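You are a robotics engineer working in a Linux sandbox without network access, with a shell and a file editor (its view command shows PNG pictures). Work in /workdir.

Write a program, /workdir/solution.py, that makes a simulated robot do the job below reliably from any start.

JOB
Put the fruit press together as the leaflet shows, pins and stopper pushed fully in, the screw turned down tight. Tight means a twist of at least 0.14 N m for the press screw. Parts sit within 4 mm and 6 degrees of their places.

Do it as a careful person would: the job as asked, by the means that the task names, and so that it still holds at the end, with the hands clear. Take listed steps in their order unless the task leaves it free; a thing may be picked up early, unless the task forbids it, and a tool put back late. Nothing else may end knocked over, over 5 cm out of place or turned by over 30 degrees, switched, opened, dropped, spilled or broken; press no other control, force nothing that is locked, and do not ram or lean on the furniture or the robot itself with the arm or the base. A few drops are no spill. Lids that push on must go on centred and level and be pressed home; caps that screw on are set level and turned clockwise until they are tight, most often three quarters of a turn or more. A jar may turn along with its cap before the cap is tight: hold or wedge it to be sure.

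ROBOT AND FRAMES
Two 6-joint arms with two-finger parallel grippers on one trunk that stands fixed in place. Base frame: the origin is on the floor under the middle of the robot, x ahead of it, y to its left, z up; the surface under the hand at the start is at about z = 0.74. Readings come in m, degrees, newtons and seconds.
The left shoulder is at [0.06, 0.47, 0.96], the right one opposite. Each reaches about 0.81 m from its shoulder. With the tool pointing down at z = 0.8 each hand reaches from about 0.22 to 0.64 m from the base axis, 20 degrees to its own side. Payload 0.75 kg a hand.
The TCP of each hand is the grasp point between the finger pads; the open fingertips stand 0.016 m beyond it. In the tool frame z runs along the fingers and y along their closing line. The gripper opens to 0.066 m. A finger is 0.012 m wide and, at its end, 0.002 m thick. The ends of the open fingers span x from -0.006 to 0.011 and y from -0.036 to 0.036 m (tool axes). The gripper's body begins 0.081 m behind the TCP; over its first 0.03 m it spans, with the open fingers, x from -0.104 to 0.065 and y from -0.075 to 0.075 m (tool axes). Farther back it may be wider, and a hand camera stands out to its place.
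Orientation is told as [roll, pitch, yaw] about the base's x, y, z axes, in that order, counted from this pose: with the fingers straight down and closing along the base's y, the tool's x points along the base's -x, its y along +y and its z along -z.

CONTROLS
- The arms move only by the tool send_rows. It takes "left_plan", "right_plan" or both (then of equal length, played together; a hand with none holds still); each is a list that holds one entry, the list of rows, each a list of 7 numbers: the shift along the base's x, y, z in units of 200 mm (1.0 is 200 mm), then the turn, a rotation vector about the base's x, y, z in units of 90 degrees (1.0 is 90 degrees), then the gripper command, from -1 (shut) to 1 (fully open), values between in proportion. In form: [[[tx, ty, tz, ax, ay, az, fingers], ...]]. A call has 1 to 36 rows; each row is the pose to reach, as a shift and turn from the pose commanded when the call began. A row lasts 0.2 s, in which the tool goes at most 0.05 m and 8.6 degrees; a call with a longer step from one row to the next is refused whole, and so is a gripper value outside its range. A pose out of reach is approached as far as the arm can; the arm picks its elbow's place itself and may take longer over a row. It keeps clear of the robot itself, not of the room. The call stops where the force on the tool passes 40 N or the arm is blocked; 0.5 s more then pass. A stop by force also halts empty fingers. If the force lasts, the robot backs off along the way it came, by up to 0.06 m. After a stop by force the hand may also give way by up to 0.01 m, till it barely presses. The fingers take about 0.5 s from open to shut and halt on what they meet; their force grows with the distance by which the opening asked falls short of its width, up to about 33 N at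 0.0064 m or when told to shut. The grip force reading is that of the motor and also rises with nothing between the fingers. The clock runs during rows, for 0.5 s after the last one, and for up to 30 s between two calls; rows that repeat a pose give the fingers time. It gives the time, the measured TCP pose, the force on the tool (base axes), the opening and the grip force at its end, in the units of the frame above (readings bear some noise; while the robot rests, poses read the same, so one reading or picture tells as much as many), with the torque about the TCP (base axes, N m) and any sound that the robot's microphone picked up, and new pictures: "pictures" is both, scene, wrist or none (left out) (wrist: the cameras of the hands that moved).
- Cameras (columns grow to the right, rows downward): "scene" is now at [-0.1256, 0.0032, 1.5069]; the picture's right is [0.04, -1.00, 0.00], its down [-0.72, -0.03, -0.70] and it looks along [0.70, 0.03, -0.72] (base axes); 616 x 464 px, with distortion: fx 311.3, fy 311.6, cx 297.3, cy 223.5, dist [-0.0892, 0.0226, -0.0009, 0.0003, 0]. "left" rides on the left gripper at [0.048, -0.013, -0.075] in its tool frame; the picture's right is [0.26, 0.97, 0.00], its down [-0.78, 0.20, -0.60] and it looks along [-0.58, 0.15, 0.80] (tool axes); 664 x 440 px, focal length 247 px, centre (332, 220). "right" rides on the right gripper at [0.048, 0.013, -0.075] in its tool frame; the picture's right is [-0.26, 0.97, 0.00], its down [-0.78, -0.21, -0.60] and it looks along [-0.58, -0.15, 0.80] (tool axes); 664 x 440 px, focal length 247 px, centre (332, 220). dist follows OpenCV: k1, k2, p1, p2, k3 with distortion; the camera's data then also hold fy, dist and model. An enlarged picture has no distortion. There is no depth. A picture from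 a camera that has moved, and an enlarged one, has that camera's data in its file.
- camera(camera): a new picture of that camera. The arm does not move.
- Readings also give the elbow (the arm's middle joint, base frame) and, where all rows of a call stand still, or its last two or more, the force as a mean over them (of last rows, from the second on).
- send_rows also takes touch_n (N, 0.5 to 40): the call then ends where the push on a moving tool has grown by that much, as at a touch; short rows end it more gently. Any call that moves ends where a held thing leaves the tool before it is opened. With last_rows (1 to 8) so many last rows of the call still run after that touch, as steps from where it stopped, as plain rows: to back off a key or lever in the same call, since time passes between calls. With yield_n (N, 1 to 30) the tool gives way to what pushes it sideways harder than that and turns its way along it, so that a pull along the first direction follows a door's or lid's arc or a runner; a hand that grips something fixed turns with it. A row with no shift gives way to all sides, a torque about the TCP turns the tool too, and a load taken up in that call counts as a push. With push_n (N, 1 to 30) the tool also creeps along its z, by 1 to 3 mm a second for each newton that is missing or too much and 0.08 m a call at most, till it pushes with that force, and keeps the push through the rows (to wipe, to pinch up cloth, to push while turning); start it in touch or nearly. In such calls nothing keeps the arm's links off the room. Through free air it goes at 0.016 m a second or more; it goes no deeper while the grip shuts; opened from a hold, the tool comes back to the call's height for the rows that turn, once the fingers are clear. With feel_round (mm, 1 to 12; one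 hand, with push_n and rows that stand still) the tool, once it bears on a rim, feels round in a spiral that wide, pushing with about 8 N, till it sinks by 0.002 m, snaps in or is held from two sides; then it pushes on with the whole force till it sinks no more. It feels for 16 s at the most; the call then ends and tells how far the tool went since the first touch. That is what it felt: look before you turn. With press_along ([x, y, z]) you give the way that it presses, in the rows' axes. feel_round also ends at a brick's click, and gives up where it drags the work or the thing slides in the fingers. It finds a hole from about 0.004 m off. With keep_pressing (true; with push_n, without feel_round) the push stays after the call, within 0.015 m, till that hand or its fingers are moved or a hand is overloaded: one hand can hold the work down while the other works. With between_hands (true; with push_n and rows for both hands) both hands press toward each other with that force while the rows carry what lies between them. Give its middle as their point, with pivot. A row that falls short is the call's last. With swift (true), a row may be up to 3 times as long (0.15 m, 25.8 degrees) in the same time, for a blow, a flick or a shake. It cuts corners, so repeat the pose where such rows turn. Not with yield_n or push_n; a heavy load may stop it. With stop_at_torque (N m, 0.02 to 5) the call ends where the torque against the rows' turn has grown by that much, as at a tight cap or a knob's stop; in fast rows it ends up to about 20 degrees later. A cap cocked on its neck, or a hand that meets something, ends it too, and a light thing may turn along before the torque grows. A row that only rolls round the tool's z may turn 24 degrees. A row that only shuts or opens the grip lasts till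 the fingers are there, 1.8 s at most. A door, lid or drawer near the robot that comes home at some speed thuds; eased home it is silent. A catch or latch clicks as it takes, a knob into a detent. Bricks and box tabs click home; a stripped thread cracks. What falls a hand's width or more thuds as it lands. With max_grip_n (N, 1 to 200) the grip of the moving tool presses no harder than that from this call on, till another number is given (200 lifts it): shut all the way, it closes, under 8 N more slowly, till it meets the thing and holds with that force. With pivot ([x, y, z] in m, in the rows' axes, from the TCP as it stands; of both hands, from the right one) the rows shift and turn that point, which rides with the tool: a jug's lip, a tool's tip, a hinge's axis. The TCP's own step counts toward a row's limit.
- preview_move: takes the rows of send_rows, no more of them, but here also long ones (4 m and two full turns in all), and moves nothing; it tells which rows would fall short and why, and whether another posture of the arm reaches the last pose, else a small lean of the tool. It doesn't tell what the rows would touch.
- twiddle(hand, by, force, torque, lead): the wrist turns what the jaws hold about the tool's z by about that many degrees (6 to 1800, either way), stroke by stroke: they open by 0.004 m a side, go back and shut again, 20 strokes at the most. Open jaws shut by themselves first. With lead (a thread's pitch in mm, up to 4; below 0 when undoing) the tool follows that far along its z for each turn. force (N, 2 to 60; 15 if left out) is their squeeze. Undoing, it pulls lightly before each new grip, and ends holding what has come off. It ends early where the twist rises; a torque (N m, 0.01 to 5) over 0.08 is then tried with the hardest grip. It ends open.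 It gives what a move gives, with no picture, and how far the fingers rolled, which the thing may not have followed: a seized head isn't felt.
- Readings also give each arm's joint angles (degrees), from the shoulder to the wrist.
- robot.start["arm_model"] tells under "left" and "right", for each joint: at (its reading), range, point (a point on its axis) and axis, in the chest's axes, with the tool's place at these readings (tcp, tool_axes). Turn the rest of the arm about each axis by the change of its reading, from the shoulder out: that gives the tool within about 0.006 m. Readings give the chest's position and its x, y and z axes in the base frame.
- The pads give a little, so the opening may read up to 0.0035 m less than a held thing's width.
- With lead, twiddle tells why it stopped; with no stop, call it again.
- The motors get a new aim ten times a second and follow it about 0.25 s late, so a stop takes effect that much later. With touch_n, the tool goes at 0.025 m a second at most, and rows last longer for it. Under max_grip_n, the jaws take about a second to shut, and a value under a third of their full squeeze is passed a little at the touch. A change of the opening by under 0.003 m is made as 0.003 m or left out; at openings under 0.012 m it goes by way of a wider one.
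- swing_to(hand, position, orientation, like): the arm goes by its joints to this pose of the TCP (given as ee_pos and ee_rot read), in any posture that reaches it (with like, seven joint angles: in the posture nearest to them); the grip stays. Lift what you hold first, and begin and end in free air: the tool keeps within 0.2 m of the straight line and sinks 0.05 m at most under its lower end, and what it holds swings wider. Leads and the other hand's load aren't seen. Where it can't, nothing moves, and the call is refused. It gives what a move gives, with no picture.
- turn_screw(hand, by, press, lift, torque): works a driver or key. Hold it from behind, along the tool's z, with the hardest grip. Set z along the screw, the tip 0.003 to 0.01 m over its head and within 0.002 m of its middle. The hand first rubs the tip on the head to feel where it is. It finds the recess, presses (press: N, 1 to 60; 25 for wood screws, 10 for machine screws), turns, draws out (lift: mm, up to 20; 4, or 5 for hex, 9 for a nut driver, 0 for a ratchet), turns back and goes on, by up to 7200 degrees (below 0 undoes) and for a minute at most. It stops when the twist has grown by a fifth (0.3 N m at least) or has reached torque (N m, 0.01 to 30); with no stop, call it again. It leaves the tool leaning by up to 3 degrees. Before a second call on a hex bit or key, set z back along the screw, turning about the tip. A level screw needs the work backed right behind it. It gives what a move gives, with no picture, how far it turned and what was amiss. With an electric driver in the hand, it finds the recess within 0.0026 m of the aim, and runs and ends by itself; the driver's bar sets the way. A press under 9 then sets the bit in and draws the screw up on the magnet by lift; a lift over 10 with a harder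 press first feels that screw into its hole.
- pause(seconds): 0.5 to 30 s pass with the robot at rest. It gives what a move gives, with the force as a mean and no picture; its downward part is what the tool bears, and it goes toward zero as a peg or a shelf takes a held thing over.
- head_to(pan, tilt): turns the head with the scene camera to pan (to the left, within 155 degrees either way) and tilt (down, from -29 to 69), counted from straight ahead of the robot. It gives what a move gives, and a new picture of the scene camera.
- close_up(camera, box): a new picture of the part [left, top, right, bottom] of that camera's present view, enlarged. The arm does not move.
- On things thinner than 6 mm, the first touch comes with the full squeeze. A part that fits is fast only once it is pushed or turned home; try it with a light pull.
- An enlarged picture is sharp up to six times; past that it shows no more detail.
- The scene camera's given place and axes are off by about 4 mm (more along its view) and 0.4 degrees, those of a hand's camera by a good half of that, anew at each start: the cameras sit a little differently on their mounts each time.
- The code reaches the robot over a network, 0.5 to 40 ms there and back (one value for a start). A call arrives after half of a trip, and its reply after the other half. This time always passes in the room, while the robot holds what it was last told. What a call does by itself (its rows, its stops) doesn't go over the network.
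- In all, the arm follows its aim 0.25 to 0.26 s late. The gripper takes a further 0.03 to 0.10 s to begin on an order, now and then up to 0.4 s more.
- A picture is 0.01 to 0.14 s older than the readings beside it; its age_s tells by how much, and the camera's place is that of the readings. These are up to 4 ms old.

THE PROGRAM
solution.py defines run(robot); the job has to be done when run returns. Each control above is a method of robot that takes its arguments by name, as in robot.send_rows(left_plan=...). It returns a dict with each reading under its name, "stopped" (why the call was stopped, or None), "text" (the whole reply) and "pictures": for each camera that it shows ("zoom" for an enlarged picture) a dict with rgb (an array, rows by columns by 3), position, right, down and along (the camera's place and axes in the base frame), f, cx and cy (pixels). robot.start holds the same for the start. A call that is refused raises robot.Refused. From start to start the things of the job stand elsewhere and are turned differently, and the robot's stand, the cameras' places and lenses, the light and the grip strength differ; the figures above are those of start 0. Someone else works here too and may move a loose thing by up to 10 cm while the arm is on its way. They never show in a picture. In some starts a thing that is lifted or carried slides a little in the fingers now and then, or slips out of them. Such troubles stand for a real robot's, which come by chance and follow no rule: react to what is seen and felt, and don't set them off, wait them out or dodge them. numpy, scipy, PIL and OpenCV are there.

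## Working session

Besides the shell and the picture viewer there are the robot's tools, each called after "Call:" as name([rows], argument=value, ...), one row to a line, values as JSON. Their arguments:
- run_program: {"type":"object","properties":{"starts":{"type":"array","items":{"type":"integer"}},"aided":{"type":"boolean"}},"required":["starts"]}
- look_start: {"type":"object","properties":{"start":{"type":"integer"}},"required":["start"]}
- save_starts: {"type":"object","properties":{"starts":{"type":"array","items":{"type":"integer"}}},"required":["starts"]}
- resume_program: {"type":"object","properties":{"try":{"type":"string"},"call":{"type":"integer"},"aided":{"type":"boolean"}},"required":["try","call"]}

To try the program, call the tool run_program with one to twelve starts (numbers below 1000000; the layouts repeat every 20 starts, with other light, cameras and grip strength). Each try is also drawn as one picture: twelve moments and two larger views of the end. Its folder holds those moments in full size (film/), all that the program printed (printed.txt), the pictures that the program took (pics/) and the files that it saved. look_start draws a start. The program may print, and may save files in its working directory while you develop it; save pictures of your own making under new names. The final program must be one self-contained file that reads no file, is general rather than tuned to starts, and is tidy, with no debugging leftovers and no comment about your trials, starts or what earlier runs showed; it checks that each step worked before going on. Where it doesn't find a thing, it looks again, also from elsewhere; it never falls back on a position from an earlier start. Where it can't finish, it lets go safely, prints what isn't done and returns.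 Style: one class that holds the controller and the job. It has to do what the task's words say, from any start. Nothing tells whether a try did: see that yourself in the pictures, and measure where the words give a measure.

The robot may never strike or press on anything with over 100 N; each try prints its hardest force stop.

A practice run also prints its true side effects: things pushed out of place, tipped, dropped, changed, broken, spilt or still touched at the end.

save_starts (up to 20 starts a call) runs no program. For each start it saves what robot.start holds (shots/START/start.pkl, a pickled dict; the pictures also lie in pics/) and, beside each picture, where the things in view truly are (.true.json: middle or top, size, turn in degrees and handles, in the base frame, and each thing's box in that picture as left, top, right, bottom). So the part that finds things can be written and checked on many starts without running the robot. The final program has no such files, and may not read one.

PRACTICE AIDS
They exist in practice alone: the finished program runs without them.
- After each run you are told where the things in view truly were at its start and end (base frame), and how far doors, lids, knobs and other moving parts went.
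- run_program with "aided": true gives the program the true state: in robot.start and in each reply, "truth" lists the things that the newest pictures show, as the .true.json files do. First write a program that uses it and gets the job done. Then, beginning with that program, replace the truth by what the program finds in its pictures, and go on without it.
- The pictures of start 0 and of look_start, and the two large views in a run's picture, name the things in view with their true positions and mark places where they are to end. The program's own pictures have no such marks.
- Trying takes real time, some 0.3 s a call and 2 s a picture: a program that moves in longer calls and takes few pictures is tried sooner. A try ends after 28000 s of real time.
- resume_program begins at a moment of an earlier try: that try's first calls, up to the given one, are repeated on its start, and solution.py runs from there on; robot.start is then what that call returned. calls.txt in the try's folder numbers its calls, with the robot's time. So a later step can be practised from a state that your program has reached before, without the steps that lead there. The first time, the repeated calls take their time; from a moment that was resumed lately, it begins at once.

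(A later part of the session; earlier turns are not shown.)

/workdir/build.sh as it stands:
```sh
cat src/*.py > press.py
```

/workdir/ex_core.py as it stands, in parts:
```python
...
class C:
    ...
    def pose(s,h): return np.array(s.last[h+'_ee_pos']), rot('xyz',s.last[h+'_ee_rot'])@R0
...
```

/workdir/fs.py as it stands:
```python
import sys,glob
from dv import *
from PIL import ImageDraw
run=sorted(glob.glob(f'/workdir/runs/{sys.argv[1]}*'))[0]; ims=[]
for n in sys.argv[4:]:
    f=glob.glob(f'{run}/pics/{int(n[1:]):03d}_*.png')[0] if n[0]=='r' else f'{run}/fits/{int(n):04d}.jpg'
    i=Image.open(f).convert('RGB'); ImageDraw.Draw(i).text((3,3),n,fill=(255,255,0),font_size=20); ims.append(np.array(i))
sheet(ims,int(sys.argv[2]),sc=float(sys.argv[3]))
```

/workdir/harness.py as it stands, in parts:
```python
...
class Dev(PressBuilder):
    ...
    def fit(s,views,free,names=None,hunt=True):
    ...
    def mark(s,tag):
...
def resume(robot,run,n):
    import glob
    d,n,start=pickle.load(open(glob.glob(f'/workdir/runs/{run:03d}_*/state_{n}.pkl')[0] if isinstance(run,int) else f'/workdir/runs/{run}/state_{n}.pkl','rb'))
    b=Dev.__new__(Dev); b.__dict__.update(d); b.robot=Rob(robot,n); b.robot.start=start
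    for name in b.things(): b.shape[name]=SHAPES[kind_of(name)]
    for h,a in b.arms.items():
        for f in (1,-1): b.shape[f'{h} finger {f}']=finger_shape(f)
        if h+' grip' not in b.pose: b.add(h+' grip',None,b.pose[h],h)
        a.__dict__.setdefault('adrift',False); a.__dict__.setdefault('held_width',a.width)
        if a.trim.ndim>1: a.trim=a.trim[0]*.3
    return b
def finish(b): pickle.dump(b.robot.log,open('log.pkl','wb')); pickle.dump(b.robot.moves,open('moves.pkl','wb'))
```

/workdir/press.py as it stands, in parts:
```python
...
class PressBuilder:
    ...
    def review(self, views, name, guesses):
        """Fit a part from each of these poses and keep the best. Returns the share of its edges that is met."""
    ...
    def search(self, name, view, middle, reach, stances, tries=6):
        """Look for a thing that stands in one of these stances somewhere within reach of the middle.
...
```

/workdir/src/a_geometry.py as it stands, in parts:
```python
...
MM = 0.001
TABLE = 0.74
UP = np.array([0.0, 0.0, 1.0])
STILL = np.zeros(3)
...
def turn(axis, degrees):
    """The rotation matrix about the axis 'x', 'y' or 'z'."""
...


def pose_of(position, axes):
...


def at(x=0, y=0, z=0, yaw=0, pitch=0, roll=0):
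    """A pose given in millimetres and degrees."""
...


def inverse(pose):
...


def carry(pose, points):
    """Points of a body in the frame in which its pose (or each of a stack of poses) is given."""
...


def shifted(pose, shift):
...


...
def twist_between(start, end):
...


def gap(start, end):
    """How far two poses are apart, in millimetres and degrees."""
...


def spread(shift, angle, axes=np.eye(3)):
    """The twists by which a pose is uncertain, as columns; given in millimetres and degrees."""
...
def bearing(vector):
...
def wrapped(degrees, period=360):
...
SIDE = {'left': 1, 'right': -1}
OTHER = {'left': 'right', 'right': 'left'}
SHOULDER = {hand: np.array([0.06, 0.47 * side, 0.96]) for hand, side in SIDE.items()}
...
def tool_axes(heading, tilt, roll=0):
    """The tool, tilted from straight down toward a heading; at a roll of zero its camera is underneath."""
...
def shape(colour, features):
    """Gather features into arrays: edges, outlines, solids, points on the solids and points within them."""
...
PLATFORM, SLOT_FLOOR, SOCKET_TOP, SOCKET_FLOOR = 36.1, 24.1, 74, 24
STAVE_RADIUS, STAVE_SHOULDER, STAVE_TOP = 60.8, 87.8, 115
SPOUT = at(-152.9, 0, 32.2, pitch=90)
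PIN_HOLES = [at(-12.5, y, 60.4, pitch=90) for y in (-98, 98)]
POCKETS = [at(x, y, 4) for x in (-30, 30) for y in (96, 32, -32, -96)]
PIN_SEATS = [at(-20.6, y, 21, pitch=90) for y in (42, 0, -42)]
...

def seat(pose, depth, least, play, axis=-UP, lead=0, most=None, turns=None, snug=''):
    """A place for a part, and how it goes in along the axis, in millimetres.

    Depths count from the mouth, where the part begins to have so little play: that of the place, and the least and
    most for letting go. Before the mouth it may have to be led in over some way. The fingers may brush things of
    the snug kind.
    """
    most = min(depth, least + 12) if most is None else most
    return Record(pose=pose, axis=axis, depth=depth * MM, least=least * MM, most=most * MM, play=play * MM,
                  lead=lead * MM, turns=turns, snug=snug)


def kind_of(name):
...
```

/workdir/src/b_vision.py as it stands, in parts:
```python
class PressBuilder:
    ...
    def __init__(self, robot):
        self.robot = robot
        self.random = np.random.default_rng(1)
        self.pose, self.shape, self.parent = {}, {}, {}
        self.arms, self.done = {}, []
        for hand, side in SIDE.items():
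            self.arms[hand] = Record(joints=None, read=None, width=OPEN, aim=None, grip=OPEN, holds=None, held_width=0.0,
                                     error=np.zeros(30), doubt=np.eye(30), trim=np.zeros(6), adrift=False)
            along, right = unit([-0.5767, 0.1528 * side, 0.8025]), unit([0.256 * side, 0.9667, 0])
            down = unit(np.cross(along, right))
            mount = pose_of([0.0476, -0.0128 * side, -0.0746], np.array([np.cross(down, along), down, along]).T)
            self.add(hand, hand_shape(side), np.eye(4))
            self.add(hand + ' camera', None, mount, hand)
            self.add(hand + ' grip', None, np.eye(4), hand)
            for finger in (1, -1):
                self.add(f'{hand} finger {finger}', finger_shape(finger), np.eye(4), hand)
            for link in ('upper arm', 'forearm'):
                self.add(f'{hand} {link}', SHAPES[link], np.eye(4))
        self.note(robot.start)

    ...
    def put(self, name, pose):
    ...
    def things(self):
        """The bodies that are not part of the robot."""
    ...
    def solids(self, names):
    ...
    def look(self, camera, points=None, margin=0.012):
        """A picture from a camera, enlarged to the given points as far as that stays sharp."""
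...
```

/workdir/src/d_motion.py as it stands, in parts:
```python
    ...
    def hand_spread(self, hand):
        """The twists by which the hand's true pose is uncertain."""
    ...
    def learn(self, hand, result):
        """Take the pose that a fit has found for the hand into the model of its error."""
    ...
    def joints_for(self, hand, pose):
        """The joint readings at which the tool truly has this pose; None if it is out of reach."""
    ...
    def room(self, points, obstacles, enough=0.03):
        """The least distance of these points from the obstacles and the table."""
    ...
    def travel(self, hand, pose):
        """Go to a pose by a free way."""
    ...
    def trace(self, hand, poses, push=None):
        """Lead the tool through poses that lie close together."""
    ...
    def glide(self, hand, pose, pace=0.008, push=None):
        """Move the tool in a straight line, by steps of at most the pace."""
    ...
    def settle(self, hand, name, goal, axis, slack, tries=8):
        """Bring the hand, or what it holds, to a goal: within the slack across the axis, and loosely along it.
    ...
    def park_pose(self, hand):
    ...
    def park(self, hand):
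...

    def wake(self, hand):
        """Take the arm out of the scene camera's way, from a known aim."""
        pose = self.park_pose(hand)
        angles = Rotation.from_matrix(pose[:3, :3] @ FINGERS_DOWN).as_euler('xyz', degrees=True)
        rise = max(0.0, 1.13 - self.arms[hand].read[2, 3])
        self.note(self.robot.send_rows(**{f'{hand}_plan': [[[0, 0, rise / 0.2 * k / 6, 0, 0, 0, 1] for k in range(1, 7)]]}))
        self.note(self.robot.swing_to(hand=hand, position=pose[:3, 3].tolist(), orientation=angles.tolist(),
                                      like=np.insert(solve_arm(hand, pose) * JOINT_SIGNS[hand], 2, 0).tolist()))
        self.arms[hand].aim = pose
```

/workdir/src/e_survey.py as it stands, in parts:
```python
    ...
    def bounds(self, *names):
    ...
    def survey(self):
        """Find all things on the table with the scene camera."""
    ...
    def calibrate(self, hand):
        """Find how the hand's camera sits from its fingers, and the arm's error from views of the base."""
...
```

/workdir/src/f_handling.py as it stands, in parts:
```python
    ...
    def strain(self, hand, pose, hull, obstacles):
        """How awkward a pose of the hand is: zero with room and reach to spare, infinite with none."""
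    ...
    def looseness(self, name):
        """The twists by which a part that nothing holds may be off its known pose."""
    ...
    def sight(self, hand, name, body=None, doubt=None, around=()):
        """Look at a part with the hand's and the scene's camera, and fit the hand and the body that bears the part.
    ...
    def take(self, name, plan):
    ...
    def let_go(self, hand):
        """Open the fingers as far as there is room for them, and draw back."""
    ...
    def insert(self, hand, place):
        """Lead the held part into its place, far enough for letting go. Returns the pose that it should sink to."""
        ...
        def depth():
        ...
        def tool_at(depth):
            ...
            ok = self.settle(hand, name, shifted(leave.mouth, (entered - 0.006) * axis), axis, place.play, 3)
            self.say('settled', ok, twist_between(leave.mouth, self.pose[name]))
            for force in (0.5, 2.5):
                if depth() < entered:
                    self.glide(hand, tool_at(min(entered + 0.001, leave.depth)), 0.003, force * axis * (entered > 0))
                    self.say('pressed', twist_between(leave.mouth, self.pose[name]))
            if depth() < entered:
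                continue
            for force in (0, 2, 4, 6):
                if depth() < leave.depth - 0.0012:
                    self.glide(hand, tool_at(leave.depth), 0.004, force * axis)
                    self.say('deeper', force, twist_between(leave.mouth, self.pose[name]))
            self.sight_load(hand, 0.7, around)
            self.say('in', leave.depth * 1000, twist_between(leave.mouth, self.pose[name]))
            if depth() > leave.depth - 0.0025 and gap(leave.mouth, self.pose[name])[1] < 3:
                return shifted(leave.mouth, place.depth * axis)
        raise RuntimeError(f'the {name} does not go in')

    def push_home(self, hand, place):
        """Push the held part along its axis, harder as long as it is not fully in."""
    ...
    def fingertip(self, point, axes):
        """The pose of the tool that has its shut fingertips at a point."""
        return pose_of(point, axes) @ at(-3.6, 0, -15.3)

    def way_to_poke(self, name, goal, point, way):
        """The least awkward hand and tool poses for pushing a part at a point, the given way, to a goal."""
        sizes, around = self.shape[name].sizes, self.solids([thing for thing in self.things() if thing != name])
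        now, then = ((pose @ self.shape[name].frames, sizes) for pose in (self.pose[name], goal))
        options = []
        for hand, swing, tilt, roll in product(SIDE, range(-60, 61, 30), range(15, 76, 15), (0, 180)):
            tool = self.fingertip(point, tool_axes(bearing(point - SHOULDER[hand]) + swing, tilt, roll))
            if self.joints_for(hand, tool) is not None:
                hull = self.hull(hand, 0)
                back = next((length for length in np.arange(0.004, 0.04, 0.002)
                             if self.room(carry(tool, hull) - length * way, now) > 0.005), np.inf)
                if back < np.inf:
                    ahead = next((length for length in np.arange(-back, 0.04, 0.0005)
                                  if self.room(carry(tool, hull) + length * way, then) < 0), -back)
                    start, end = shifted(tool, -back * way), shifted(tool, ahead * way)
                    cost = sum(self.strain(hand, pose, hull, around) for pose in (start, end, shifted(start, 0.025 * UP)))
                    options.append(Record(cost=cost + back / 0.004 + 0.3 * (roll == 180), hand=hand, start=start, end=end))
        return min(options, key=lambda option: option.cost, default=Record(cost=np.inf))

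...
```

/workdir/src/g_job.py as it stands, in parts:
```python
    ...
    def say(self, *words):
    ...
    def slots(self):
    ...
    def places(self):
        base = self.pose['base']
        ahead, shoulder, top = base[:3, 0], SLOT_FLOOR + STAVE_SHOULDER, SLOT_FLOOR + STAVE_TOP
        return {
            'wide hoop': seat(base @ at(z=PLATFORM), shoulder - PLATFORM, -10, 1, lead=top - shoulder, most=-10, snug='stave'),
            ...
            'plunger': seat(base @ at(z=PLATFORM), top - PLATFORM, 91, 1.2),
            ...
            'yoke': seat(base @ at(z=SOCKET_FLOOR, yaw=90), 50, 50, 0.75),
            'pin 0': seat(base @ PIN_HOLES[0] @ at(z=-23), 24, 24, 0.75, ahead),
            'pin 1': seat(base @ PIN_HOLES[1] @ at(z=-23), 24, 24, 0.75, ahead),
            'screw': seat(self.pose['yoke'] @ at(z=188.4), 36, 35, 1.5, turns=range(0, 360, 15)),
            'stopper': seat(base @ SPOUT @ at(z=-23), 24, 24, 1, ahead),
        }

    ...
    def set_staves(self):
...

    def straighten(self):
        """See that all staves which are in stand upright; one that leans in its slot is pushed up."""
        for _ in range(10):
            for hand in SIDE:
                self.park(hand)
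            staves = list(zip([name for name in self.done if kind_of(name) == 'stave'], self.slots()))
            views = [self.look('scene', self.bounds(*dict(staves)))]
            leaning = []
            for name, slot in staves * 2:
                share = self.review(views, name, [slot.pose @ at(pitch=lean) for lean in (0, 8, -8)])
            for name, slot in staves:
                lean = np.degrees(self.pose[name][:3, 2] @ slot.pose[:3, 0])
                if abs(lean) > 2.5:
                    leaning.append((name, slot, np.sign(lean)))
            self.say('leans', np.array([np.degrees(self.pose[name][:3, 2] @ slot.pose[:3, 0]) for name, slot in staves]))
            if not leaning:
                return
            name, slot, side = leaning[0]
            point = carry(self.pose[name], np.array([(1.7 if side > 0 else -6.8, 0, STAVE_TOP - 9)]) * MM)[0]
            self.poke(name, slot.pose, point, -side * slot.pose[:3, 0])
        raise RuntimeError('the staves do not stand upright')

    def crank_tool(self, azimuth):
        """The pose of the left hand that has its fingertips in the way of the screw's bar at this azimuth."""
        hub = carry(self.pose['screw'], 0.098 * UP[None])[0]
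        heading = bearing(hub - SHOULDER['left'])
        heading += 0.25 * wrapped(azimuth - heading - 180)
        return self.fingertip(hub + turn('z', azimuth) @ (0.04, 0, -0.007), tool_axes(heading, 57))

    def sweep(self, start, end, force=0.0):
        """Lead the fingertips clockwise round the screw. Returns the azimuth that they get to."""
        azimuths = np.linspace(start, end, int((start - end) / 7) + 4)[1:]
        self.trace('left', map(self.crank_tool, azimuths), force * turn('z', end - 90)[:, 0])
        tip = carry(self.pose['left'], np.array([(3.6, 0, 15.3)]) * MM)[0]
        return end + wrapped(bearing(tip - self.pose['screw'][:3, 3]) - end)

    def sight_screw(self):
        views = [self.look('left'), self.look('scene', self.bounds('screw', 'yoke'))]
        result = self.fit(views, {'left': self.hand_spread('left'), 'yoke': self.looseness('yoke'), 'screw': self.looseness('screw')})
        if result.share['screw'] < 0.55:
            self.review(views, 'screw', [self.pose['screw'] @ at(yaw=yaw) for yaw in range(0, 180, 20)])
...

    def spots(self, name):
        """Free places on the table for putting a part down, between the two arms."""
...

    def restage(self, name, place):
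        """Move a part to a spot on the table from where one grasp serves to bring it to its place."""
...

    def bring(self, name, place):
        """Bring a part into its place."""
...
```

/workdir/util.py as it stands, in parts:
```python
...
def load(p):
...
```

```bash
cd /workdir && grep -v '^$' runs/031_start0/printed.txt | cut -c1-200
```

```text
319 F 0 az 147.8 est -0.8 ft 1.2 share 0.43 bar 130.1 [  4.13   0.1  180.79] [-1.93  0.63 23.65] -0.86
322 F 1 az 148.0 est -0.3 ft -2.1 share 0.39 bar 129.0 [  4.25   0.4  180.83] [-1.36  0.68 23.69] -0.969
325 F 2 az 146.2 est 0.1 ft -1.6 share 0.41 bar 125.5 [  4.54   0.66 180.92] [-1.01  0.77 23.88] -0.991
328 F 3 az 142.3 est 0.1 ft -4.0 share 0.42 bar 122.6 [  4.86   0.39 181.87] [-0.88  0.77 24.09] -0.821
331 F 3 az 139.3 est -0.4 ft -5.6 share 0.38 bar 121.9 [  5.08  -0.1  182.1 ] [-0.86  0.76 23.82] -0.465
334 F 4 az 130.2 est -0.4 ft -4.2 share 0.51 bar 115.9 [  4.21   0.27 181.97] [-0.87  0.74 23.71] 0.349
337 F 5 az 118.3 est -1.5 ft -3.1 share 0.53 bar 120.5 [  5.03   0.36 180.71] [-1.22  0.73 23.98] 1.926
340 F 5 az 113.4 est -0.1 ft -12.9 share 0.57 bar 120.1 [  5.43   0.64 180.56] [-1.4   0.77 23.88] 2.027
343 F 6 az 114.0 est 2.0 ft -18.0 share 0.59 bar 120.2 [  5.71   0.77 180.79] [-1.53  0.7  23.95] 2.065
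346 F 7 az 113.9 est 4.4 ft -20.6 share 0.61 bar 121.3 [  5.7    0.83 180.7 ] [-1.6   0.66 23.84] 2.075
349 F 7 az 113.8 est 4.5 ft -21.2 share 0.59 bar 121.2 [  5.74   0.71 180.68] [-1.44  0.69 23.94] 2.061
352 F 9 az 113.0 est 5.3 ft -22.1 share 0.60 bar 121.0 [  5.77   0.42 180.63] [-1.29  0.72 23.88] 2.044
355 F 9 az 112.6 est 4.8 ft -25.9 share 0.56 bar 121.3 [  5.63   0.06 180.54] [-1.32  0.61 23.78] 2.099
# 356 STOP stopped in row 6 (left hand): the force on the tool passed its limit at 40 N (the readings are from after the stop); the commanded pose is now the measured one
358 F 11 az 114.9 est 8.3 ft 3.5 share 0.59 bar 118.1 [  5.74   0.05 180.58] [-1.48  0.82 24.05] 1.976
361 F 11 az 113.5 est 10.5 ft -21.8 share 0.56 bar 117.7 [  5.65   0.02 180.41] [-1.24  0.89 23.76] 2.075
364 F 14 az 112.7 est 13.2 ft -26.3 share 0.59 bar 117.3 [  5.4   -0.   180.18] [-1.29  0.81 23.75] 2.081
367 F 14 az 111.9 est 13.7 ft -23.8 share 0.62 bar 117.1 [  5.17  -0.62 180.05] [-1.33  0.7  23.76] 2.08
370 F 17 az 112.4 est 17.2 ft -26.3 share 0.58 bar 117.0 [  4.99  -0.44 180.  ] [-1.37  0.74 23.76] 2.093
373 F 17 az 111.6 est 17.5 ft -27.3 share 0.61 bar 116.9 [  4.88  -0.95 179.91] [-1.33  0.68 23.62] 2.144
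376 F 20 az 111.3 est 19.6 ft -32.8 share 0.60 bar 116.9 [  4.84  -0.92 180.  ] [-1.38  0.76 23.6 ] 2.15
379 F 20 az 111.5 est 19.4 ft -34.3 share 0.59 bar 117.1 [  4.9   -0.68 179.97] [-1.35  0.73 23.61] 2.141
```

```bash
cd /workdir && python - <<'E'
import pickle,re
L=pickle.load(open('runs/031_start0/log.pkl','rb'))
for n,k,t in L:
    if k=='send_rows':
        g=lambda key: re.search(key+r': (.*)',t).group(1)
        print(n,g('left_ee_pos'),g('left_joint angles'),g('left_ft_force'),g('left_ft_torque'))
E
python fs.py 031 3 0.62 318 319 339 340 378 379
```

```text
316 [0.5451, 0.0712, 1.0328] [40.1, 22.2, 0.0, 82.5, -7.3, 17.5, 5.5] [-3.2, -1.6, 4.7] [-0.17, -0.16, -0.03]
317 [0.5448, 0.0717, 1.0324] [40.8, 22.2, 0.0, 82.4, -14.3, 18.2, 13.7] [-4.1, 3.8, 3.8] [-0.22, -0.16, -0.04]
320 [0.5451, 0.0718, 1.0324] [40.7, 22.3, 0.0, 82.4, -13.1, 18.2, 12.4] [-6.4, 1.6, 5.7] [0.21, 0.09, 0.03]
323 [0.5462, 0.0729, 1.0324] [40.6, 22.4, 0.0, 82.3, -13.6, 18.1, 12.7] [-6.2, 2.0, 4.1] [-0.02, -0.08, -0.02]
326 [0.548, 0.0747, 1.0317] [40.2, 22.4, 0.0, 82.3, -12.2, 18.1, 11.1] [-3.4, -2.5, 5.7] [0.29, 0.19, 0.07]
329 [0.5496, 0.0757, 1.0316] [39.6, 22.5, 0.0, 82.3, -8.2, 17.7, 6.4] [-0.8, -6.4, 6.8] [0.23, 0.22, 0.03]
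332 [0.5532, 0.0801, 1.0305] [38.8, 22.5, 0.0, 82.3, -4.4, 17.7, 1.9] [-1.6, -4.1, 6.8] [0.25, 0.22, 0.01]
335 [0.5581, 0.089, 1.0258] [36.8, 22.5, 0.0, 83.2, 6.4, 16.9, -10.4] [-1.1, -3.5, 3.6] [-0.07, -0.17, -0.04]
338 [0.562, 0.091, 1.0236] [35.2, 23.3, 0.0, 82.3, 18.7, 18.4, -25.0] [-16.7, 3.8, 2.1] [-0.11, -0.24, -0.04]
341 [0.5628, 0.0897, 1.0206] [34.8, 23.9, 0.0, 81.5, 22.3, 19.8, -29.1] [-22.5, 6.7, 2.1] [-0.17, -0.23, 0.18]
344 [0.563, 0.0897, 1.0205] [34.7, 24.0, 0.0, 81.3, 22.8, 20.2, -30.0] [-24.8, 5.1, 2.6] [-0.04, -0.32, 0.17]
347 [0.5631, 0.0896, 1.0204] [34.6, 24.0, 0.0, 81.2, 22.8, 20.3, -30.0] [-27.0, 8.7, 2.7] [-0.18, -0.19, 0.18]
350 [0.5635, 0.0898, 1.0204] [34.7, 24.1, 0.0, 81.1, 21.9, 20.2, -28.7] [-27.9, 8.4, 4.9] [-0.12, -0.09, 0.17]
353 [0.5636, 0.0897, 1.0204] [34.7, 24.1, 0.0, 81.1, 21.8, 20.2, -28.7] [-32.1, 9.4, 4.1] [-0.1, -0.26, 0.21]
356 [0.5626, 0.0882, 1.0206] [34.7, 24.1, 0.0, 80.9, 22.9, 20.5, -30.1] [5.1, -3.1, 2.3] [0.11, 0.28, -0.11]
359 [0.5636, 0.0883, 1.0204] [34.6, 24.3, 0.0, 80.7, 23.6, 20.6, -30.6] [-25.5, 3.1, 1.0] [0.01, 0.12, 0.01]
362 [0.5642, 0.0876, 1.0199] [34.5, 24.5, 0.0, 80.6, 24.5, 20.6, -31.7] [-29.9, 2.8, 0.9] [0.06, -0.18, 0.09]
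365 [0.5648, 0.0863, 1.0199] [34.5, 24.7, 0.0, 80.4, 25.5, 20.6, -33.1] [-25.1, -1.7, 3.5] [0.28, 0.32, -0.11]
368 [0.5647, 0.0855, 1.0201] [34.5, 24.8, 0.0, 80.2, 26.4, 20.7, -34.1] [-28.1, -0.6, 3.4] [0.29, 0.32, -0.11]
371 [0.5649, 0.0854, 1.02] [34.5, 24.9, 0.0, 80.2, 26.5, 20.6, -34.1] [-28.7, -2.0, 3.9] [0.26, 0.26, -0.07]
374 [0.5653, 0.0849, 1.0199] [34.5, 25.0, 0.0, 80.0, 26.1, 20.6, -33.7] [-35.4, 0.4, 1.1] [-0.03, 0.15, -0.01]
377 [0.5656, 0.0842, 1.0194] [34.6, 25.1, 0.0, 79.9, 26.0, 20.6, -33.8] [-37.5, 1.9, 1.2] [0.06, 0.11, 0.03]
```

View /workdir/tmp/m.png

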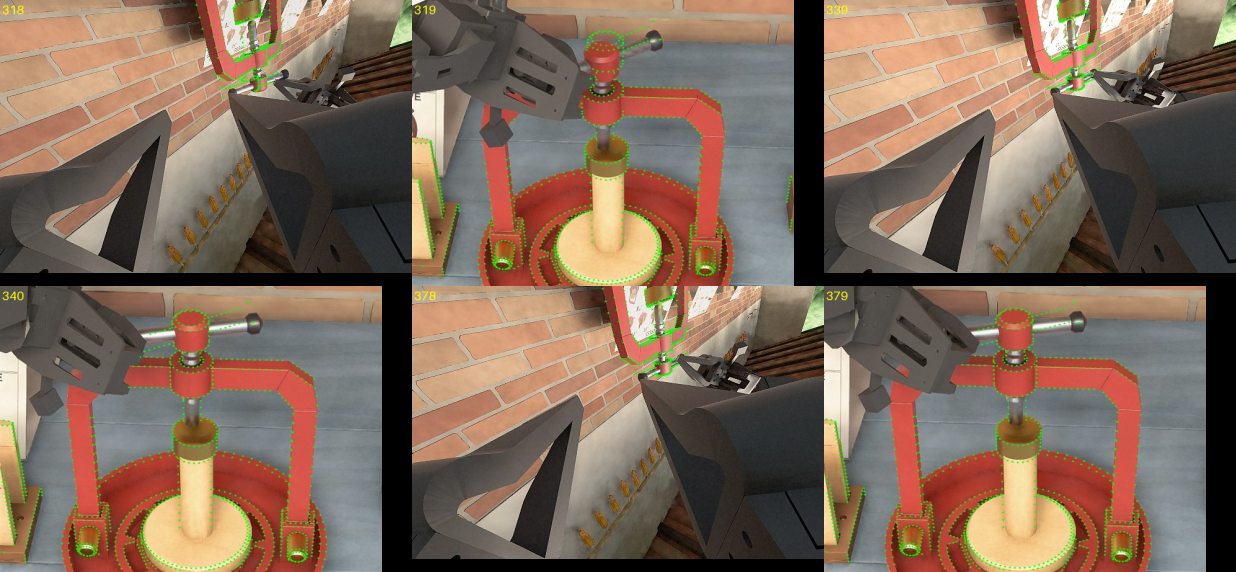

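```bash
cd /workdir; python - <<'E'
import json,glob
for L in range(20):
    T={}
    for f in sorted(glob.glob(f'shots/{L}/pics/*.true.json')):
        for t in json.load(open(f))['things']:
            T[(t['name'],tuple(t['centre']))]=t
    s=''
    for (n,c),t in T.items():
        if n in('yoke pin','spout stopper'):
            if not(c[0]==.601 and c[2]==.761 and t['yaw']==-90): s+=f" [{n} {c} yaw {t['yaw']} tilt {t['tilt']} {t['foot_top_z']}]"
        elif n=='basket stave':
            if not(c[0] in(.6,.66) and c[2]==.801 and t['yaw']==-90): s+=f' STAVE {c}'
        elif n=='press yoke':
            if c!=(.565,-.385,.856): s+=f' YOKE {c}'
        else: s+=f" {n.split()[0][:4] if 'hoop' in n else n.split()[1][:4]}({c[0]},{c[1]})"
    print(L,s)
E
cat p3.py | head -40
```

```text
0  wide(0.382,0.277) narr(0.384,0.468) plun(0.36,-0.065) cap(0.468,-0.287)
1  wide(0.403,0.271) narr(0.389,0.448) plun(0.443,-0.168) cap(0.536,-0.295)
2  wide(0.388,0.176) narr(0.369,0.376) plun(0.479,-0.166) cap(0.51,-0.297) [yoke pin (0.595, -0.256, 0.761) yaw -85.0 tilt 3 [0.751, 0.771]]
3  wide(0.383,0.272) narr(0.411,0.489) plun(0.389,-0.122) cap(0.433,-0.251)
4  wide(0.431,0.22) narr(0.467,0.423) plun(0.457,-0.114) cap(0.498,-0.301)
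5  wide(0.391,0.148) narr(0.414,0.398) plun(0.44,-0.134) cap(0.475,-0.252)
6  wide(0.453,0.244) narr(0.405,0.447) plun(0.402,-0.109) cap(0.391,-0.292)
7  wide(0.398,0.287) narr(0.397,0.482) plun(0.458,-0.126) cap(0.505,-0.229)
8  wide(0.442,0.295) narr(0.459,0.478) plun(0.426,-0.099) cap(0.401,-0.294)
9  wide(0.358,0.153) narr(0.439,0.429) plun(0.422,-0.172) cap(0.475,-0.295)
10  wide(0.424,0.27) narr(0.36,0.468) plun(0.347,-0.051) cap(0.534,-0.256)
11  wide(0.41,0.212) narr(0.482,0.414) plun(0.439,-0.105) cap(0.461,-0.329) [yoke pin (0.597, -0.214, 0.761) yaw -84.0 tilt 3 [0.752, 0.77]]
12  wide(0.404,0.164) narr(0.348,0.368) plun(0.341,-0.113) cap(0.517,-0.208)
13  wide(0.392,0.257) narr(0.37,0.434) plun(0.502,-0.147) cap(0.419,-0.257)
14  wide(0.383,0.175) narr(0.407,0.381) plun(0.398,-0.124) cap(0.498,-0.247) [yoke pin (0.602, -0.196, 0.755) yaw -91.0 tilt 15 [0.744, 0.766]]
15  wide(0.391,0.154) narr(0.457,0.437) plun(0.368,-0.134) cap(0.44,-0.271) [yoke pin (0.599, -0.212, 0.761) yaw -93.0 tilt 9 [0.751, 0.771]]
16  wide(0.365,0.21) narr(0.448,0.41) plun(0.37,-0.094) cap(0.521,-0.264) [yoke pin (0.602, -0.172, 0.749) yaw 81.0 tilt 165 [0.738, 0.76]]
17  wide(0.4,0.26) narr(0.457,0.482) plun(0.398,-0.125) cap(0.459,-0.282)
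18  wide(0.448,0.228) narr(0.452,0.406) plun(0.387,-0.16) cap(0.472,-0.309)
19  wide(0.47,0.242) narr(0.471,0.492) plun(0.512,-0.115) cap(0.488,-0.272)
import sys,pickle,glob
from press import *
np.set_printoptions(precision=2,suppress=True,linewidth=200)
M=pickle.load(open(glob.glob(f'runs/{sys.argv[1]}*/moves.pkl')[0],'rb'))
lo,hi=int(sys.argv[2]),int(sys.argv[3])
for m in M:
    if lo<=m['n']<=hi:
        p=m['path']; print(m['n'],len(p),int(m['free']),'want',p[-1]-m['q0'],'miss',m['q']-p[-1],'bias',m['trim'])
print(M[-1]['trim'])
```

```bash
cd /workdir && python - <<'E'
s=open('src/g_job.py').read()
a=s.index('    def straighten(self):'); b=s.index('    def spots(self, name):')
new='''    def straighten(self):
        """See that all staves which are in stand upright; one that leans in its slot is pushed up."""
        for _ in range(10):
            self.clear_view()
            staves = {name: slot for name, slot in self.done.items() if kind_of(name) == 'stave'}
            views = [self.look('scene', self.bounds(*staves))]
            for name, slot in list(staves.items()) * 2:
                share = self.review(views, name, [slot.pose @ at(pitch=lean) for lean in (0, 8, -8)])
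            leans = {name: np.degrees(self.pose[name][:3, 2] @ slot.pose[:3, 0]) for name, slot in staves.items()}
            self.say('leans', np.array(list(leans.values())))
            name = max(leans, key=lambda name: abs(leans[name]))
            if abs(leans[name]) < 2.5:
                return
            point = carry(self.pose[name], np.array([(1.7 if leans[name] > 0 else -6.8, 0, STAVE_TOP - 9)]) * MM)[0]
            self.poke(name, staves[name].pose, point, -np.sign(leans[name]) * staves[name].pose[:3, 0])
        raise RuntimeError('the staves do not stand upright')

    def crank_tool(self, hand, azimuth):
        """The pose of a hand that has its fingertips in the way of the screw's bar at this azimuth."""
        hub = carry(self.pose['screw'], BAR_HEIGHT * MM * UP[None])[0]
        heading = bearing(hub - SHOULDER[hand])
        heading += 0.25 * wrapped(azimuth - heading - 180)
        return self.fingertip(hub + turn('z', azimuth) @ (CRANK, 0, -0.007), tool_axes(heading, CRANK_TILT[hand]))

    def sweep(self, hand, start, end, force=0.0):
        """Lead the fingertips clockwise round the screw. Returns the azimuth that they get to."""
        azimuths = np.linspace(start, end, int((start - end) / 7) + 4)[1:].tolist() + [end] * 2 * (force > 3)
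        self.trace(hand, [self.crank_tool(hand, azimuth) for azimuth in azimuths], force * turn('z', end - 90)[:, 0])
        tip = carry(self.pose[hand], FINGERTIP[None] * MM)[0]
        return end + wrapped(bearing(tip - self.pose['screw'][:3, 3]) - end)

    def sight_screw(self, hand):
        """Find how the yoke leans and how the screw stands in it. Returns the azimuth of the bar."""
        views = [self.look(hand), self.look('scene', self.bounds('screw', 'yoke'))]
        self.put('yoke', self.done['yoke'].pose)
        result = self.fit(views, {hand: self.hand_spread(hand), 'yoke': spread((1.3, 0.8, 0.5), (0.3, 1.5, 0.3))})
        if result.overall > 0.45:
            self.learn(hand, result)
        share = self.review(views[1:], 'screw', [self.pose['screw'] @ at(yaw=yaw) for yaw in range(0, 180, 15)])
        p, y = (inverse(self.pose['base']) @ self.pose[n] for n in ('screw', 'yoke'))
        self.say('screw %.2f %.2f' % (result.overall, share), p[:3, 3] * 1e3, bearing(p[:3, 1]) % 180, 'yoke', y[:3, 3] * 1e3, np.degrees(y[0, 2]))
        if share < 0.4:
            raise RuntimeError('the screw is not seen in the yoke')
        return bearing(self.pose['screw'][:3, 1])

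    def to_go(self):
        """By about how many degrees the screw has to be turned until it meets the cap."""
        return (self.pose['screw'][2, 3] - TABLE - (CAP_TOP + 1) * MM) / LEAD * 360

    def stroke(self, hand, near, end, most):
        """Push the bar's end that is nearest to an azimuth round to another. Tells whether it stands the most force."""
        self.park(OTHER[hand])
        self.arms[hand].grip = 0
        bar = near + wrapped(bearing(self.pose['screw'][:3, 1]) - near, 180)
        self.travel(hand, shifted(self.crank_tool(hand, bar + 35), 0.035 * UP))
        bar += wrapped(self.sight_screw(hand) - bar, 180)
        self.glide(hand, self.crank_tool(hand, bar + 35))
        finger = self.sweep(hand, bar + 35, np.clip(bar + 120 - self.to_go(), min(end, bar + 20), bar + 20))
        force = 2
        while finger > end + 5 and force <= most:
            before, finger = finger, self.sweep(hand, finger, finger - (12 if force < 3 else 3), force)
            self.say('step', force, finger, self.arms[hand].force)
            force = force + 2 if before - finger < 3 else max(force - 2, 2) if before - finger > 8 else force
        self.put('screw', self.pose['screw'] @ at(z=(finger - 17 - bar) * LEAD / MM / 360, yaw=finger - 17 - bar))
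        self.glide(hand, self.crank_tool(hand, finger + 8), push=STILL)
        self.glide(hand, shifted(self.pose[hand], 0.035 * UP))
        return force > most

    def tighten(self):
        """Turn the screw down by its bar with the fingertips, and then pull it tight.

        The hard push is made by the hand that has the bar pointing at it, since there the fingers meet it flat.
        """
        self.parent['screw'] = 'yoke'
        facing = {hand: bearing(SHOULDER[hand] - self.pose['screw'][:3, 3]) for hand in SIDE}
        for _ in range(20):
            if not self.stroke('left', facing['left'], facing['left'] - 107, 2) and self.to_go() > -60:
                continue
            for _ in range(3):
                bar = self.sight_screw('left' if gap(self.pose['left'], self.park_pose('left'))[0] > 40 else 'right')
                hand = min(SIDE, key=lambda hand: abs(wrapped(bar - facing[hand] - 8, 180)))
                if self.stroke(hand, facing[hand], facing[hand] - 35, TIGHTENING_FORCE):
                    self.sight_screw(hand)
                    if self.to_go() < 90:
                        return
        raise RuntimeError('the screw does not get tight')

    def stand_yoke_up(self):
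        """Cranking leaves the yoke leaning in its sockets; a push at its nut brings it upright."""
        for _ in range(4):
            home = self.done['yoke'].pose
            self.clear_view()
            views = [self.look('scene', self.bounds('screw', 'yoke', 'base'))]
            self.review(views, 'yoke', [home @ at(z=25) @ at(roll=lean) @ at(z=-25) for lean in (0, 1.8, -1.8)])
            off = carry(inverse(home) @ self.pose['yoke'], np.array([(0, 0, 0.212)]))[0, 1]
            self.say('yoke off', off * 1e3)
            if abs(off) < 0.002:
                return
            point = carry(self.pose['yoke'], np.array([(0, np.sign(off) * 0.018, 0.215)]))[0]
            self.poke('yoke', home, point, -np.sign(off) * home[:3, 1])

'''
s=s[:a]+new+s[b:]
a=s.index('    def bring(self, name, place):')
s=s[:a]+'''    def shortfall(self, name, place):
        """How far a part is short of its place and how far beside it, in millimetres, and by how much it leans."""
        miss = (place.pose - self.pose[name])[:3, 3] / MM
        lean = np.degrees(np.linalg.norm(np.cross(place.pose[:3, 2], self.pose[name][:3, 2])))
        return miss @ place.axis, np.linalg.norm(np.cross(miss, place.axis)), lean

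    def press_in(self, name, place, hand):
        """See that a part sits in its place, and push it there with the fingertips if it is short of it."""
        for force in (2, 4, 7, 10, None):
            views = [self.look(hand), self.look('scene', self.bounds(name))]
            result = self.fit(views, {hand: self.hand_spread(hand), name: self.looseness(name)})
            if result.overall > 0.45:
                self.learn(hand, result)
            stages = np.arange(0, place.depth + place.lead + 0.004, 0.006)
            share = self.review(views, name, [self.pose[name]] + [shifted(self.pose[name], -out * place.axis) for out in stages[1:]])
            short, aside, lean = self.shortfall(name, place)
            self.say('<< seat', name, 'share %.2f short %.1f aside %.1f lean %.1f' % (share, short, aside, lean))
            if share < 0.4:
                raise RuntimeError(f'the {name} is not seen in its place')
            if short < place.slack / MM:
                return
            if force:
                skin = self.bounds(name)
                height = -skin @ place.axis
                point = skin[height > height.max() - 0.003].mean(axis=0) if 'hoop' not in name else skin[height.argmax()]
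                goal = pose_of(place.pose[:3, 3], self.pose[name][:3, :3] if 'hoop' not in name else place.pose[:3, :3])
                hand = self.poke(name, goal, point, place.axis, force, place.snug)
        raise RuntimeError(f'the {name} does not go fully in')

    def bring(self, name, place):
        """Bring a part into its place."""
        self.check_table()
        plan = self.plan(name, place)
        if plan.cost > 30:
            self.restage(name, place)
            plan = self.plan(name, place)
        self.say('>>', name, plan.hand, plan.cost, plan.grasp.pose[:3, 3] * 1e3, plan.grasp.pose[:3, 2], plan.grasp.bother)
        self.take(name, plan)
        home = self.insert(plan.hand, place)
        if kind_of(name) in ('pin', 'stopper'):
            self.push_home(plan.hand, place)
        self.let_go(plan.hand)
        self.put(name, home)
        self.press_in(name, place, plan.hand)
        self.done[name] = place
        self.mark(name)

    def build(self):
        for hand in SIDE:
            self.wake(hand)
        self.survey()
        for hand in SIDE:
            self.calibrate(hand)
            self.park(hand)
        self.mark('ready')
        self.set_staves()
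        self.assemble()

    def assemble(self):
        for name in ('wide hoop', 'narrow hoop', 'plunger', 'cap', 'yoke', 'pin 0', 'pin 1', 'screw'):
            if name not in self.done:
                if name in ('wide hoop', 'narrow hoop', 'plunger'):
                    self.straighten()
                self.bring(name, self.places()[name])
        self.finish_off()

    def finish_off(self):
        self.tighten()
        self.mark('tight')
        self.stand_yoke_up()
        for name, hand in (('pin 0', 'right'), ('pin 1', 'left')):
            self.press_in(name, self.done[name], hand)
        self.bring('stopper', self.places()['stopper'])
        self.clear_view()
'''
open('src/g_job.py','w').write(s)

s=open('src/a_geometry.py').read()
s=s.replace("STAVE_RADIUS, STAVE_SHOULDER, STAVE_TOP = 60.8, 87.8, 115\n","STAVE_RADIUS, STAVE_SHOULDER, STAVE_TOP = 60.8, 87.8, 115\nCAP_TOP, BAR_HEIGHT, FINGERTIP = 179, 98, np.array([3.6, 0, 15.3])\nLEAD, CRANK, CRANK_TILT, TIGHTENING_FORCE = 0.008, 0.04, {'left': 57, 'right': 62}, 10\n")
s=s.replace("def seat(pose, depth, least, play, axis=-UP, lead=0, most=None, turns=None, snug=''):","def seat(pose, depth, least, play, axis=-UP, lead=0, most=None, turns=None, snug='', slack=2):")
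s=s.replace("lead=lead * MM, turns=turns, snug=snug)","lead=lead * MM, turns=turns, snug=snug, slack=slack * MM)")
open('src/a_geometry.py','w').write(s)

s=open('src/b_vision.py').read()
s=s.replace("self.arms, self.done = {}, []","self.arms, self.done = {}, {}")
open('src/b_vision.py','w').write(s)

s=open('src/f_handling.py').read()
s=s.replace("return pose_of(point, axes) @ at(-3.6, 0, -15.3)","return pose_of(point, axes) @ at(*-FINGERTIP)")
s=s.replace("""            for force in (0, 2, 4, 6):
                if depth() < leave.depth - 0.0012:
                    self.glide(hand, tool_at(leave.depth), 0.004, force * axis)
                    self.say('deeper', force, twist_between(leave.mouth, self.pose[name]))
""","""            force = 0
            while depth() < leave.depth - 0.0012 and force < 7:
                before = depth()
                goal = min(leave.depth, before + np.clip(before, 0.009, 0.02))
                self.glide(hand, tool_at(goal), 0.004, force * axis)
                force = force + 2 if depth() - before < (goal - before) / 2 else 0
                self.say('deeper', force, twist_between(leave.mouth, self.pose[name]))
""")
a=s.index('    def way_to_poke(')
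s=s[:a]+'''    def way_to_poke(self, name, goal, point, way, snug):
        """The least awkward hand and tool poses for pushing a part at a point, the given way, to a goal."""
        around = self.solids([thing for thing in self.things() if thing != name and kind_of(thing) != snug])
        now, then = ((pose @ self.shape[name].frames, self.shape[name].sizes) for pose in (self.pose[name], goal))
        options = []
        for hand, swing, tilt, roll in product(SIDE, range(-60, 61, 20), range(15, 76, 10), (0, 180)):
            tool = self.fingertip(point, tool_axes(bearing(point - SHOULDER[hand]) + swing, tilt, roll))
            if self.joints_for(hand, tool) is not None:
                hull = self.hull(hand, 0)
                back = next((length for length in np.arange(0.004, 0.04, 0.002)
                             if self.room(carry(tool, hull) - length * way, now) > 0.005), np.inf)
                if back < np.inf:
                    ahead = next((length for length in np.arange(-back, 0.04, 0.0005)
                                  if self.room(carry(tool, hull) + length * way, then) < 0), 0.04)
                    start, end = shifted(tool, -back * way), shifted(tool, ahead * way)
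                    cost = sum(self.strain(hand, pose, hull, around) for pose in (start, end, shifted(start, 0.025 * UP)))
                    cost += back / 0.004 + 0.3 * (roll == 180) + 5 * (ahead == 0.04)
                    options.append(Record(cost=cost, hand=hand, start=start, end=end))
        return min(options, key=lambda option: option.cost, default=Record(cost=np.inf))

    def poke(self, name, goal, point, way, force=0, snug=''):
        """Push a part at a point with the shut fingertips, the given way, to a goal. Returns the hand that did it."""
        plan = self.way_to_poke(name, goal, point, way, snug)
        self.say('poke', name, plan.cost, *((plan.hand, plan.start[:3, 2], gap(plan.start, plan.end)[0]) if plan.cost < np.inf else ()))
        if plan.cost == np.inf:
            raise RuntimeError(f'no finger gets to the {name}')
        hand = plan.hand
        self.park(OTHER[hand])
        self.arms[hand].grip = 0
        self.travel(hand, shifted(plan.start, 0.025 * UP))
        self.sight(hand, name)
        self.glide(hand, plan.start, 0.006)
        self.settle(hand, hand, plan.start, way, 0.0015, 2)
        self.glide(hand, plan.end, 0.002, force * way)
        self.say('poked', twist_between(plan.end, self.pose[hand]))
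        self.glide(hand, shifted(self.pose[hand], -0.007 * way), 0.004, STILL)
        self.glide(hand, shifted(self.pose[hand], 0.03 * UP))
        self.put(name, goal)
        return hand
'''
open('src/f_handling.py','w').write(s)

s=open('src/d_motion.py').read()
s=s.replace('''    def wake(self, hand):''','''    def clear_view(self):
        for hand in SIDE:
            self.park(hand)

    def wake(self, hand):''')
open('src/d_motion.py','w').write(s)

s=open('src/g_job.py').read()
s=s.replace("24, 24, 0.75, ahead)","24, 24, 0.75, ahead, slack=1)").replace("24, 24, 1, ahead)","24, 24, 1, ahead, slack=1)")
open('src/g_job.py','w').write(s)

s=open('src/e_survey.py').read()
s+='''
    def check_table(self):
        pass
'''
open('src/e_survey.py','w').write(s)
s=open('harness.py').read()
s=s.replace("    for h,a in b.arms.items():\n","    if isinstance(b.done,list): b.done={n:(b.places()[n] if n in b.places() else b.slots()[k]) for k,n in enumerate(b.done)}\n    for h,a in b.arms.items():\n")
open('harness.py','w').write(s)
E
sh build.sh; python -c "import press"; cat > solution.py <<'E'
import sys; sys.path.insert(0,'/workdir')
from harness import *
def run(robot):
    b=resume(robot,30,218)
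    try: b.finish_off()
    except Exception: traceback.print_exc(limit=-2); b.mark('fail')
    finish(b); print('\n'*1500)
E
```

```text
(no output)
```

Call:
resume_program(try="030_start0", call=218)

```text
start 0: the program ran to its end; ended at 373 s after 4 calls; force stops 0; side effects: none; picture: runs/032_start0/film.png
truly, at the start (base frame, m): basket stave middle [0.6, 0.441, 0.801], turned -90.0 degrees; basket stave middle [0.6, 0.377, 0.801], turned -90.0 degrees; basket stave middle [0.6, 0.313, 0.801], turned -90.0 degrees; basket stave middle [0.6, 0.249, 0.801], turned -90.0 degrees; basket stave middle [0.66, 0.441, 0.801], turned -90.0 degrees; basket stave middle [0.66, 0.377, 0.801], turned -90.0 degrees; basket stave middle [0.66, 0.313, 0.801], turned -90.0 degrees; basket stave middle [0.66, 0.249, 0.801], turned -90.0 degrees; wide black hoop middle [0.382, 0.277, 0.753], turned -82.0 degrees; narrow bright hoop middle [0.384, 0.468, 0.748], turned -107.0 degrees; press plunger middle [0.36, -0.065, 0.807], turned -67.0 degrees; thrust cap middle [0.468, -0.287, 0.75], turned -117.0 degrees; press yoke middle [0.565, -0.385, 0.856], turned 0.0 degrees; yoke pin middle [0.601, -0.213, 0.761], turned -90.0 degrees; yoke pin middle [0.601, -0.255, 0.761], turned -90.0 degrees; spout stopper middle [0.601, -0.297, 0.761], turned -90.0 degrees
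truly, at the end (base frame, m): basket stave middle [0.6, 0.441, 0.801], turned -90.0 degrees; basket stave middle [0.6, 0.377, 0.801], turned -90.0 degrees; basket stave middle [0.6, 0.313, 0.801], turned -90.0 degrees; basket stave middle [0.6, 0.249, 0.801], turned -90.0 degrees; basket stave middle [0.66, 0.441, 0.801], turned -90.0 degrees; basket stave middle [0.66, 0.377, 0.801], turned -90.0 degrees; basket stave middle [0.66, 0.313, 0.801], turned -90.0 degrees; basket stave middle [0.66, 0.249, 0.801], turned -90.0 degrees; wide black hoop middle [0.382, 0.277, 0.753], turned -82.0 degrees; narrow bright hoop middle [0.384, 0.468, 0.748], turned -107.0 degrees; press plunger middle [0.585, 0.047, 0.843], turned -95.0 degrees; thrust cap middle [0.585, 0.048, 0.909], turned -40.0 degrees; press yoke middle [0.585, 0.051, 0.876], turned 90.0 degrees; yoke pin middle [0.572, -0.047, 0.799], turned -90.0 degrees; yoke pin middle [0.572, 0.148, 0.799], turned -90.0 degrees; spout stopper middle [0.601, -0.297, 0.761], turned -90.0 degrees
Traceback (most recent call last):
  File "/workdir/press.py", line 1502, in stroke
    bar += wrapped(self.sight_screw(hand) - bar, 180)
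                   ~~~~~~~~~~~~~~~~^^^^^^
  File "/workdir/press.py", line 1481, in sight_screw
    self.put('yoke', self.done['yoke'].pose)
                     ~~~~~~~~~^^^^^^^^
KeyError: 'yoke'
== MARK fail 222 t 372.6
```

```bash
cd /workdir && grep -v '^$' runs/032_start0/printed.txt | cut -c1-200
```

```text
Traceback (most recent call last):
  File "/workdir/press.py", line 1502, in stroke
    bar += wrapped(self.sight_screw(hand) - bar, 180)
                   ~~~~~~~~~~~~~~~~^^^^^^
  File "/workdir/press.py", line 1481, in sight_screw
    self.put('yoke', self.done['yoke'].pose)
                     ~~~~~~~~~^^^^^^^^
KeyError: 'yoke'
== MARK fail 222 t 372.6
```

```bash
cd /workdir && python - <<'E'
s=open('src/g_job.py').read()
s=s.replace("""        self.put(name, home)
        self.press_in""","""        self.put(name, home)
        place.pose = home
        self.press_in""")
open('src/g_job.py','w').write(s)
s=open('harness.py').read()
s=s.replace("    for h,a in b.arms.items():\n","    for n,p in b.places().items():\n        if n not in b.done and b.shortfall(n,p)[1]<6 and abs(b.shortfall(n,p)[0])<6: b.done[n]=p\n    for h,a in b.arms.items():\n",1)
open('harness.py','w').write(s)
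E
sh build.sh
```

```text
(no output)
```

Call:
resume_program(try="030_start0", call=218)

```text
start 0: the program ran to its end; ended at 390 s after 11 calls; force stops 0; side effects: none; picture: runs/033_start0/film.png
truly, at the start (base frame, m): basket stave middle [0.6, 0.441, 0.801], turned -90.0 degrees; basket stave middle [0.6, 0.377, 0.801], turned -90.0 degrees; basket stave middle [0.6, 0.313, 0.801], turned -90.0 degrees; basket stave middle [0.6, 0.249, 0.801], turned -90.0 degrees; basket stave middle [0.66, 0.441, 0.801], turned -90.0 degrees; basket stave middle [0.66, 0.377, 0.801], turned -90.0 degrees; basket stave middle [0.66, 0.313, 0.801], turned -90.0 degrees; basket stave middle [0.66, 0.249, 0.801], turned -90.0 degrees; wide black hoop middle [0.382, 0.277, 0.753], turned -82.0 degrees; narrow bright hoop middle [0.384, 0.468, 0.748], turned -107.0 degrees; press plunger middle [0.36, -0.065, 0.807], turned -67.0 degrees; thrust cap middle [0.468, -0.287, 0.75], turned -117.0 degrees; press yoke middle [0.565, -0.385, 0.856], turned 0.0 degrees; yoke pin middle [0.601, -0.213, 0.761], turned -90.0 degrees; yoke pin middle [0.601, -0.255, 0.761], turned -90.0 degrees; spout stopper middle [0.601, -0.297, 0.761], turned -90.0 degrees
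truly, at the end (base frame, m): basket stave middle [0.6, 0.441, 0.801], turned -90.0 degrees; basket stave middle [0.6, 0.377, 0.801], turned -90.0 degrees; basket stave middle [0.6, 0.313, 0.801], turned -90.0 degrees; basket stave middle [0.6, 0.249, 0.801], turned -90.0 degrees; basket stave middle [0.66, 0.441, 0.801], turned -90.0 degrees; basket stave middle [0.66, 0.377, 0.801], turned -90.0 degrees; basket stave middle [0.66, 0.313, 0.801], turned -90.0 degrees; basket stave middle [0.66, 0.249, 0.801], turned -90.0 degrees; wide black hoop middle [0.382, 0.277, 0.753], turned -82.0 degrees; narrow bright hoop middle [0.384, 0.468, 0.748], turned -107.0 degrees; press plunger middle [0.585, 0.047, 0.843], turned -95.0 degrees; thrust cap middle [0.585, 0.048, 0.909], turned -40.0 degrees; press yoke middle [0.588, 0.051, 0.876], turned 90.0 degrees; yoke pin middle [0.572, -0.047, 0.799], turned -91.0 degrees; yoke pin middle [0.572, 0.148, 0.799], turned -90.0 degrees; spout stopper middle [0.601, -0.297, 0.761], turned -90.0 degrees
222 screw 0.75 0.76 [ -0.01   0.73 212.17] 103.927 yoke [ 0.45  0.85 24.12] -0.078
229 screw 0.73 0.38 [  4.96   0.59 210.18] 47.694 yoke [-0.57  0.94 24.14] 1.766
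Traceback (most recent call last):
  File "/workdir/press.py", line 1502, in stroke
    bar += wrapped(self.sight_screw(hand) - bar, 180)
                   ~~~~~~~~~~~~~~~~^^^^^^
  File "/workdir/press.py", line 1489, in sight_screw
    raise RuntimeError('the screw is not seen in the yoke')
RuntimeError: the screw is not seen in the yoke
== MARK fail 229 t 389.5
```

```bash
cd /workdir && grep -v '^$' runs/033_start0/printed.txt | cut -c1-200
```

```text
222 screw 0.75 0.76 [ -0.01   0.73 212.17] 103.927 yoke [ 0.45  0.85 24.12] -0.078
229 screw 0.73 0.38 [  4.96   0.59 210.18] 47.694 yoke [-0.57  0.94 24.14] 1.766
Traceback (most recent call last):
  File "/workdir/press.py", line 1502, in stroke
    bar += wrapped(self.sight_screw(hand) - bar, 180)
                   ~~~~~~~~~~~~~~~~^^^^^^
  File "/workdir/press.py", line 1489, in sight_screw
    raise RuntimeError('the screw is not seen in the yoke')
RuntimeError: the screw is not seen in the yoke
== MARK fail 229 t 389.5
```

```bash
cd /workdir && python fs.py 033 2 0.9 221 222 228 229; ls runs/033_start0/fits
```

```text
0221.jpg
0222.jpg
0222_75.pkl
0222_76.pkl
0222_77.pkl
0222_78.pkl
0222_79.pkl
0222_80.pkl
0222_81.pkl
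0222_82.pkl
0222_83.pkl
0222_84.pkl
0222_85.pkl
0222_86.pkl
0222_87.pkl
0228.jpg
0229.jpg
0229_100.pkl
0229_88.pkl
0229_89.pkl
0229_90.pkl
0229_91.pkl
0229_92.pkl
0229_93.pkl
0229_94.pkl
0229_95.pkl
0229_96.pkl
0229_97.pkl
0229_98.pkl
0229_99.pkl
```

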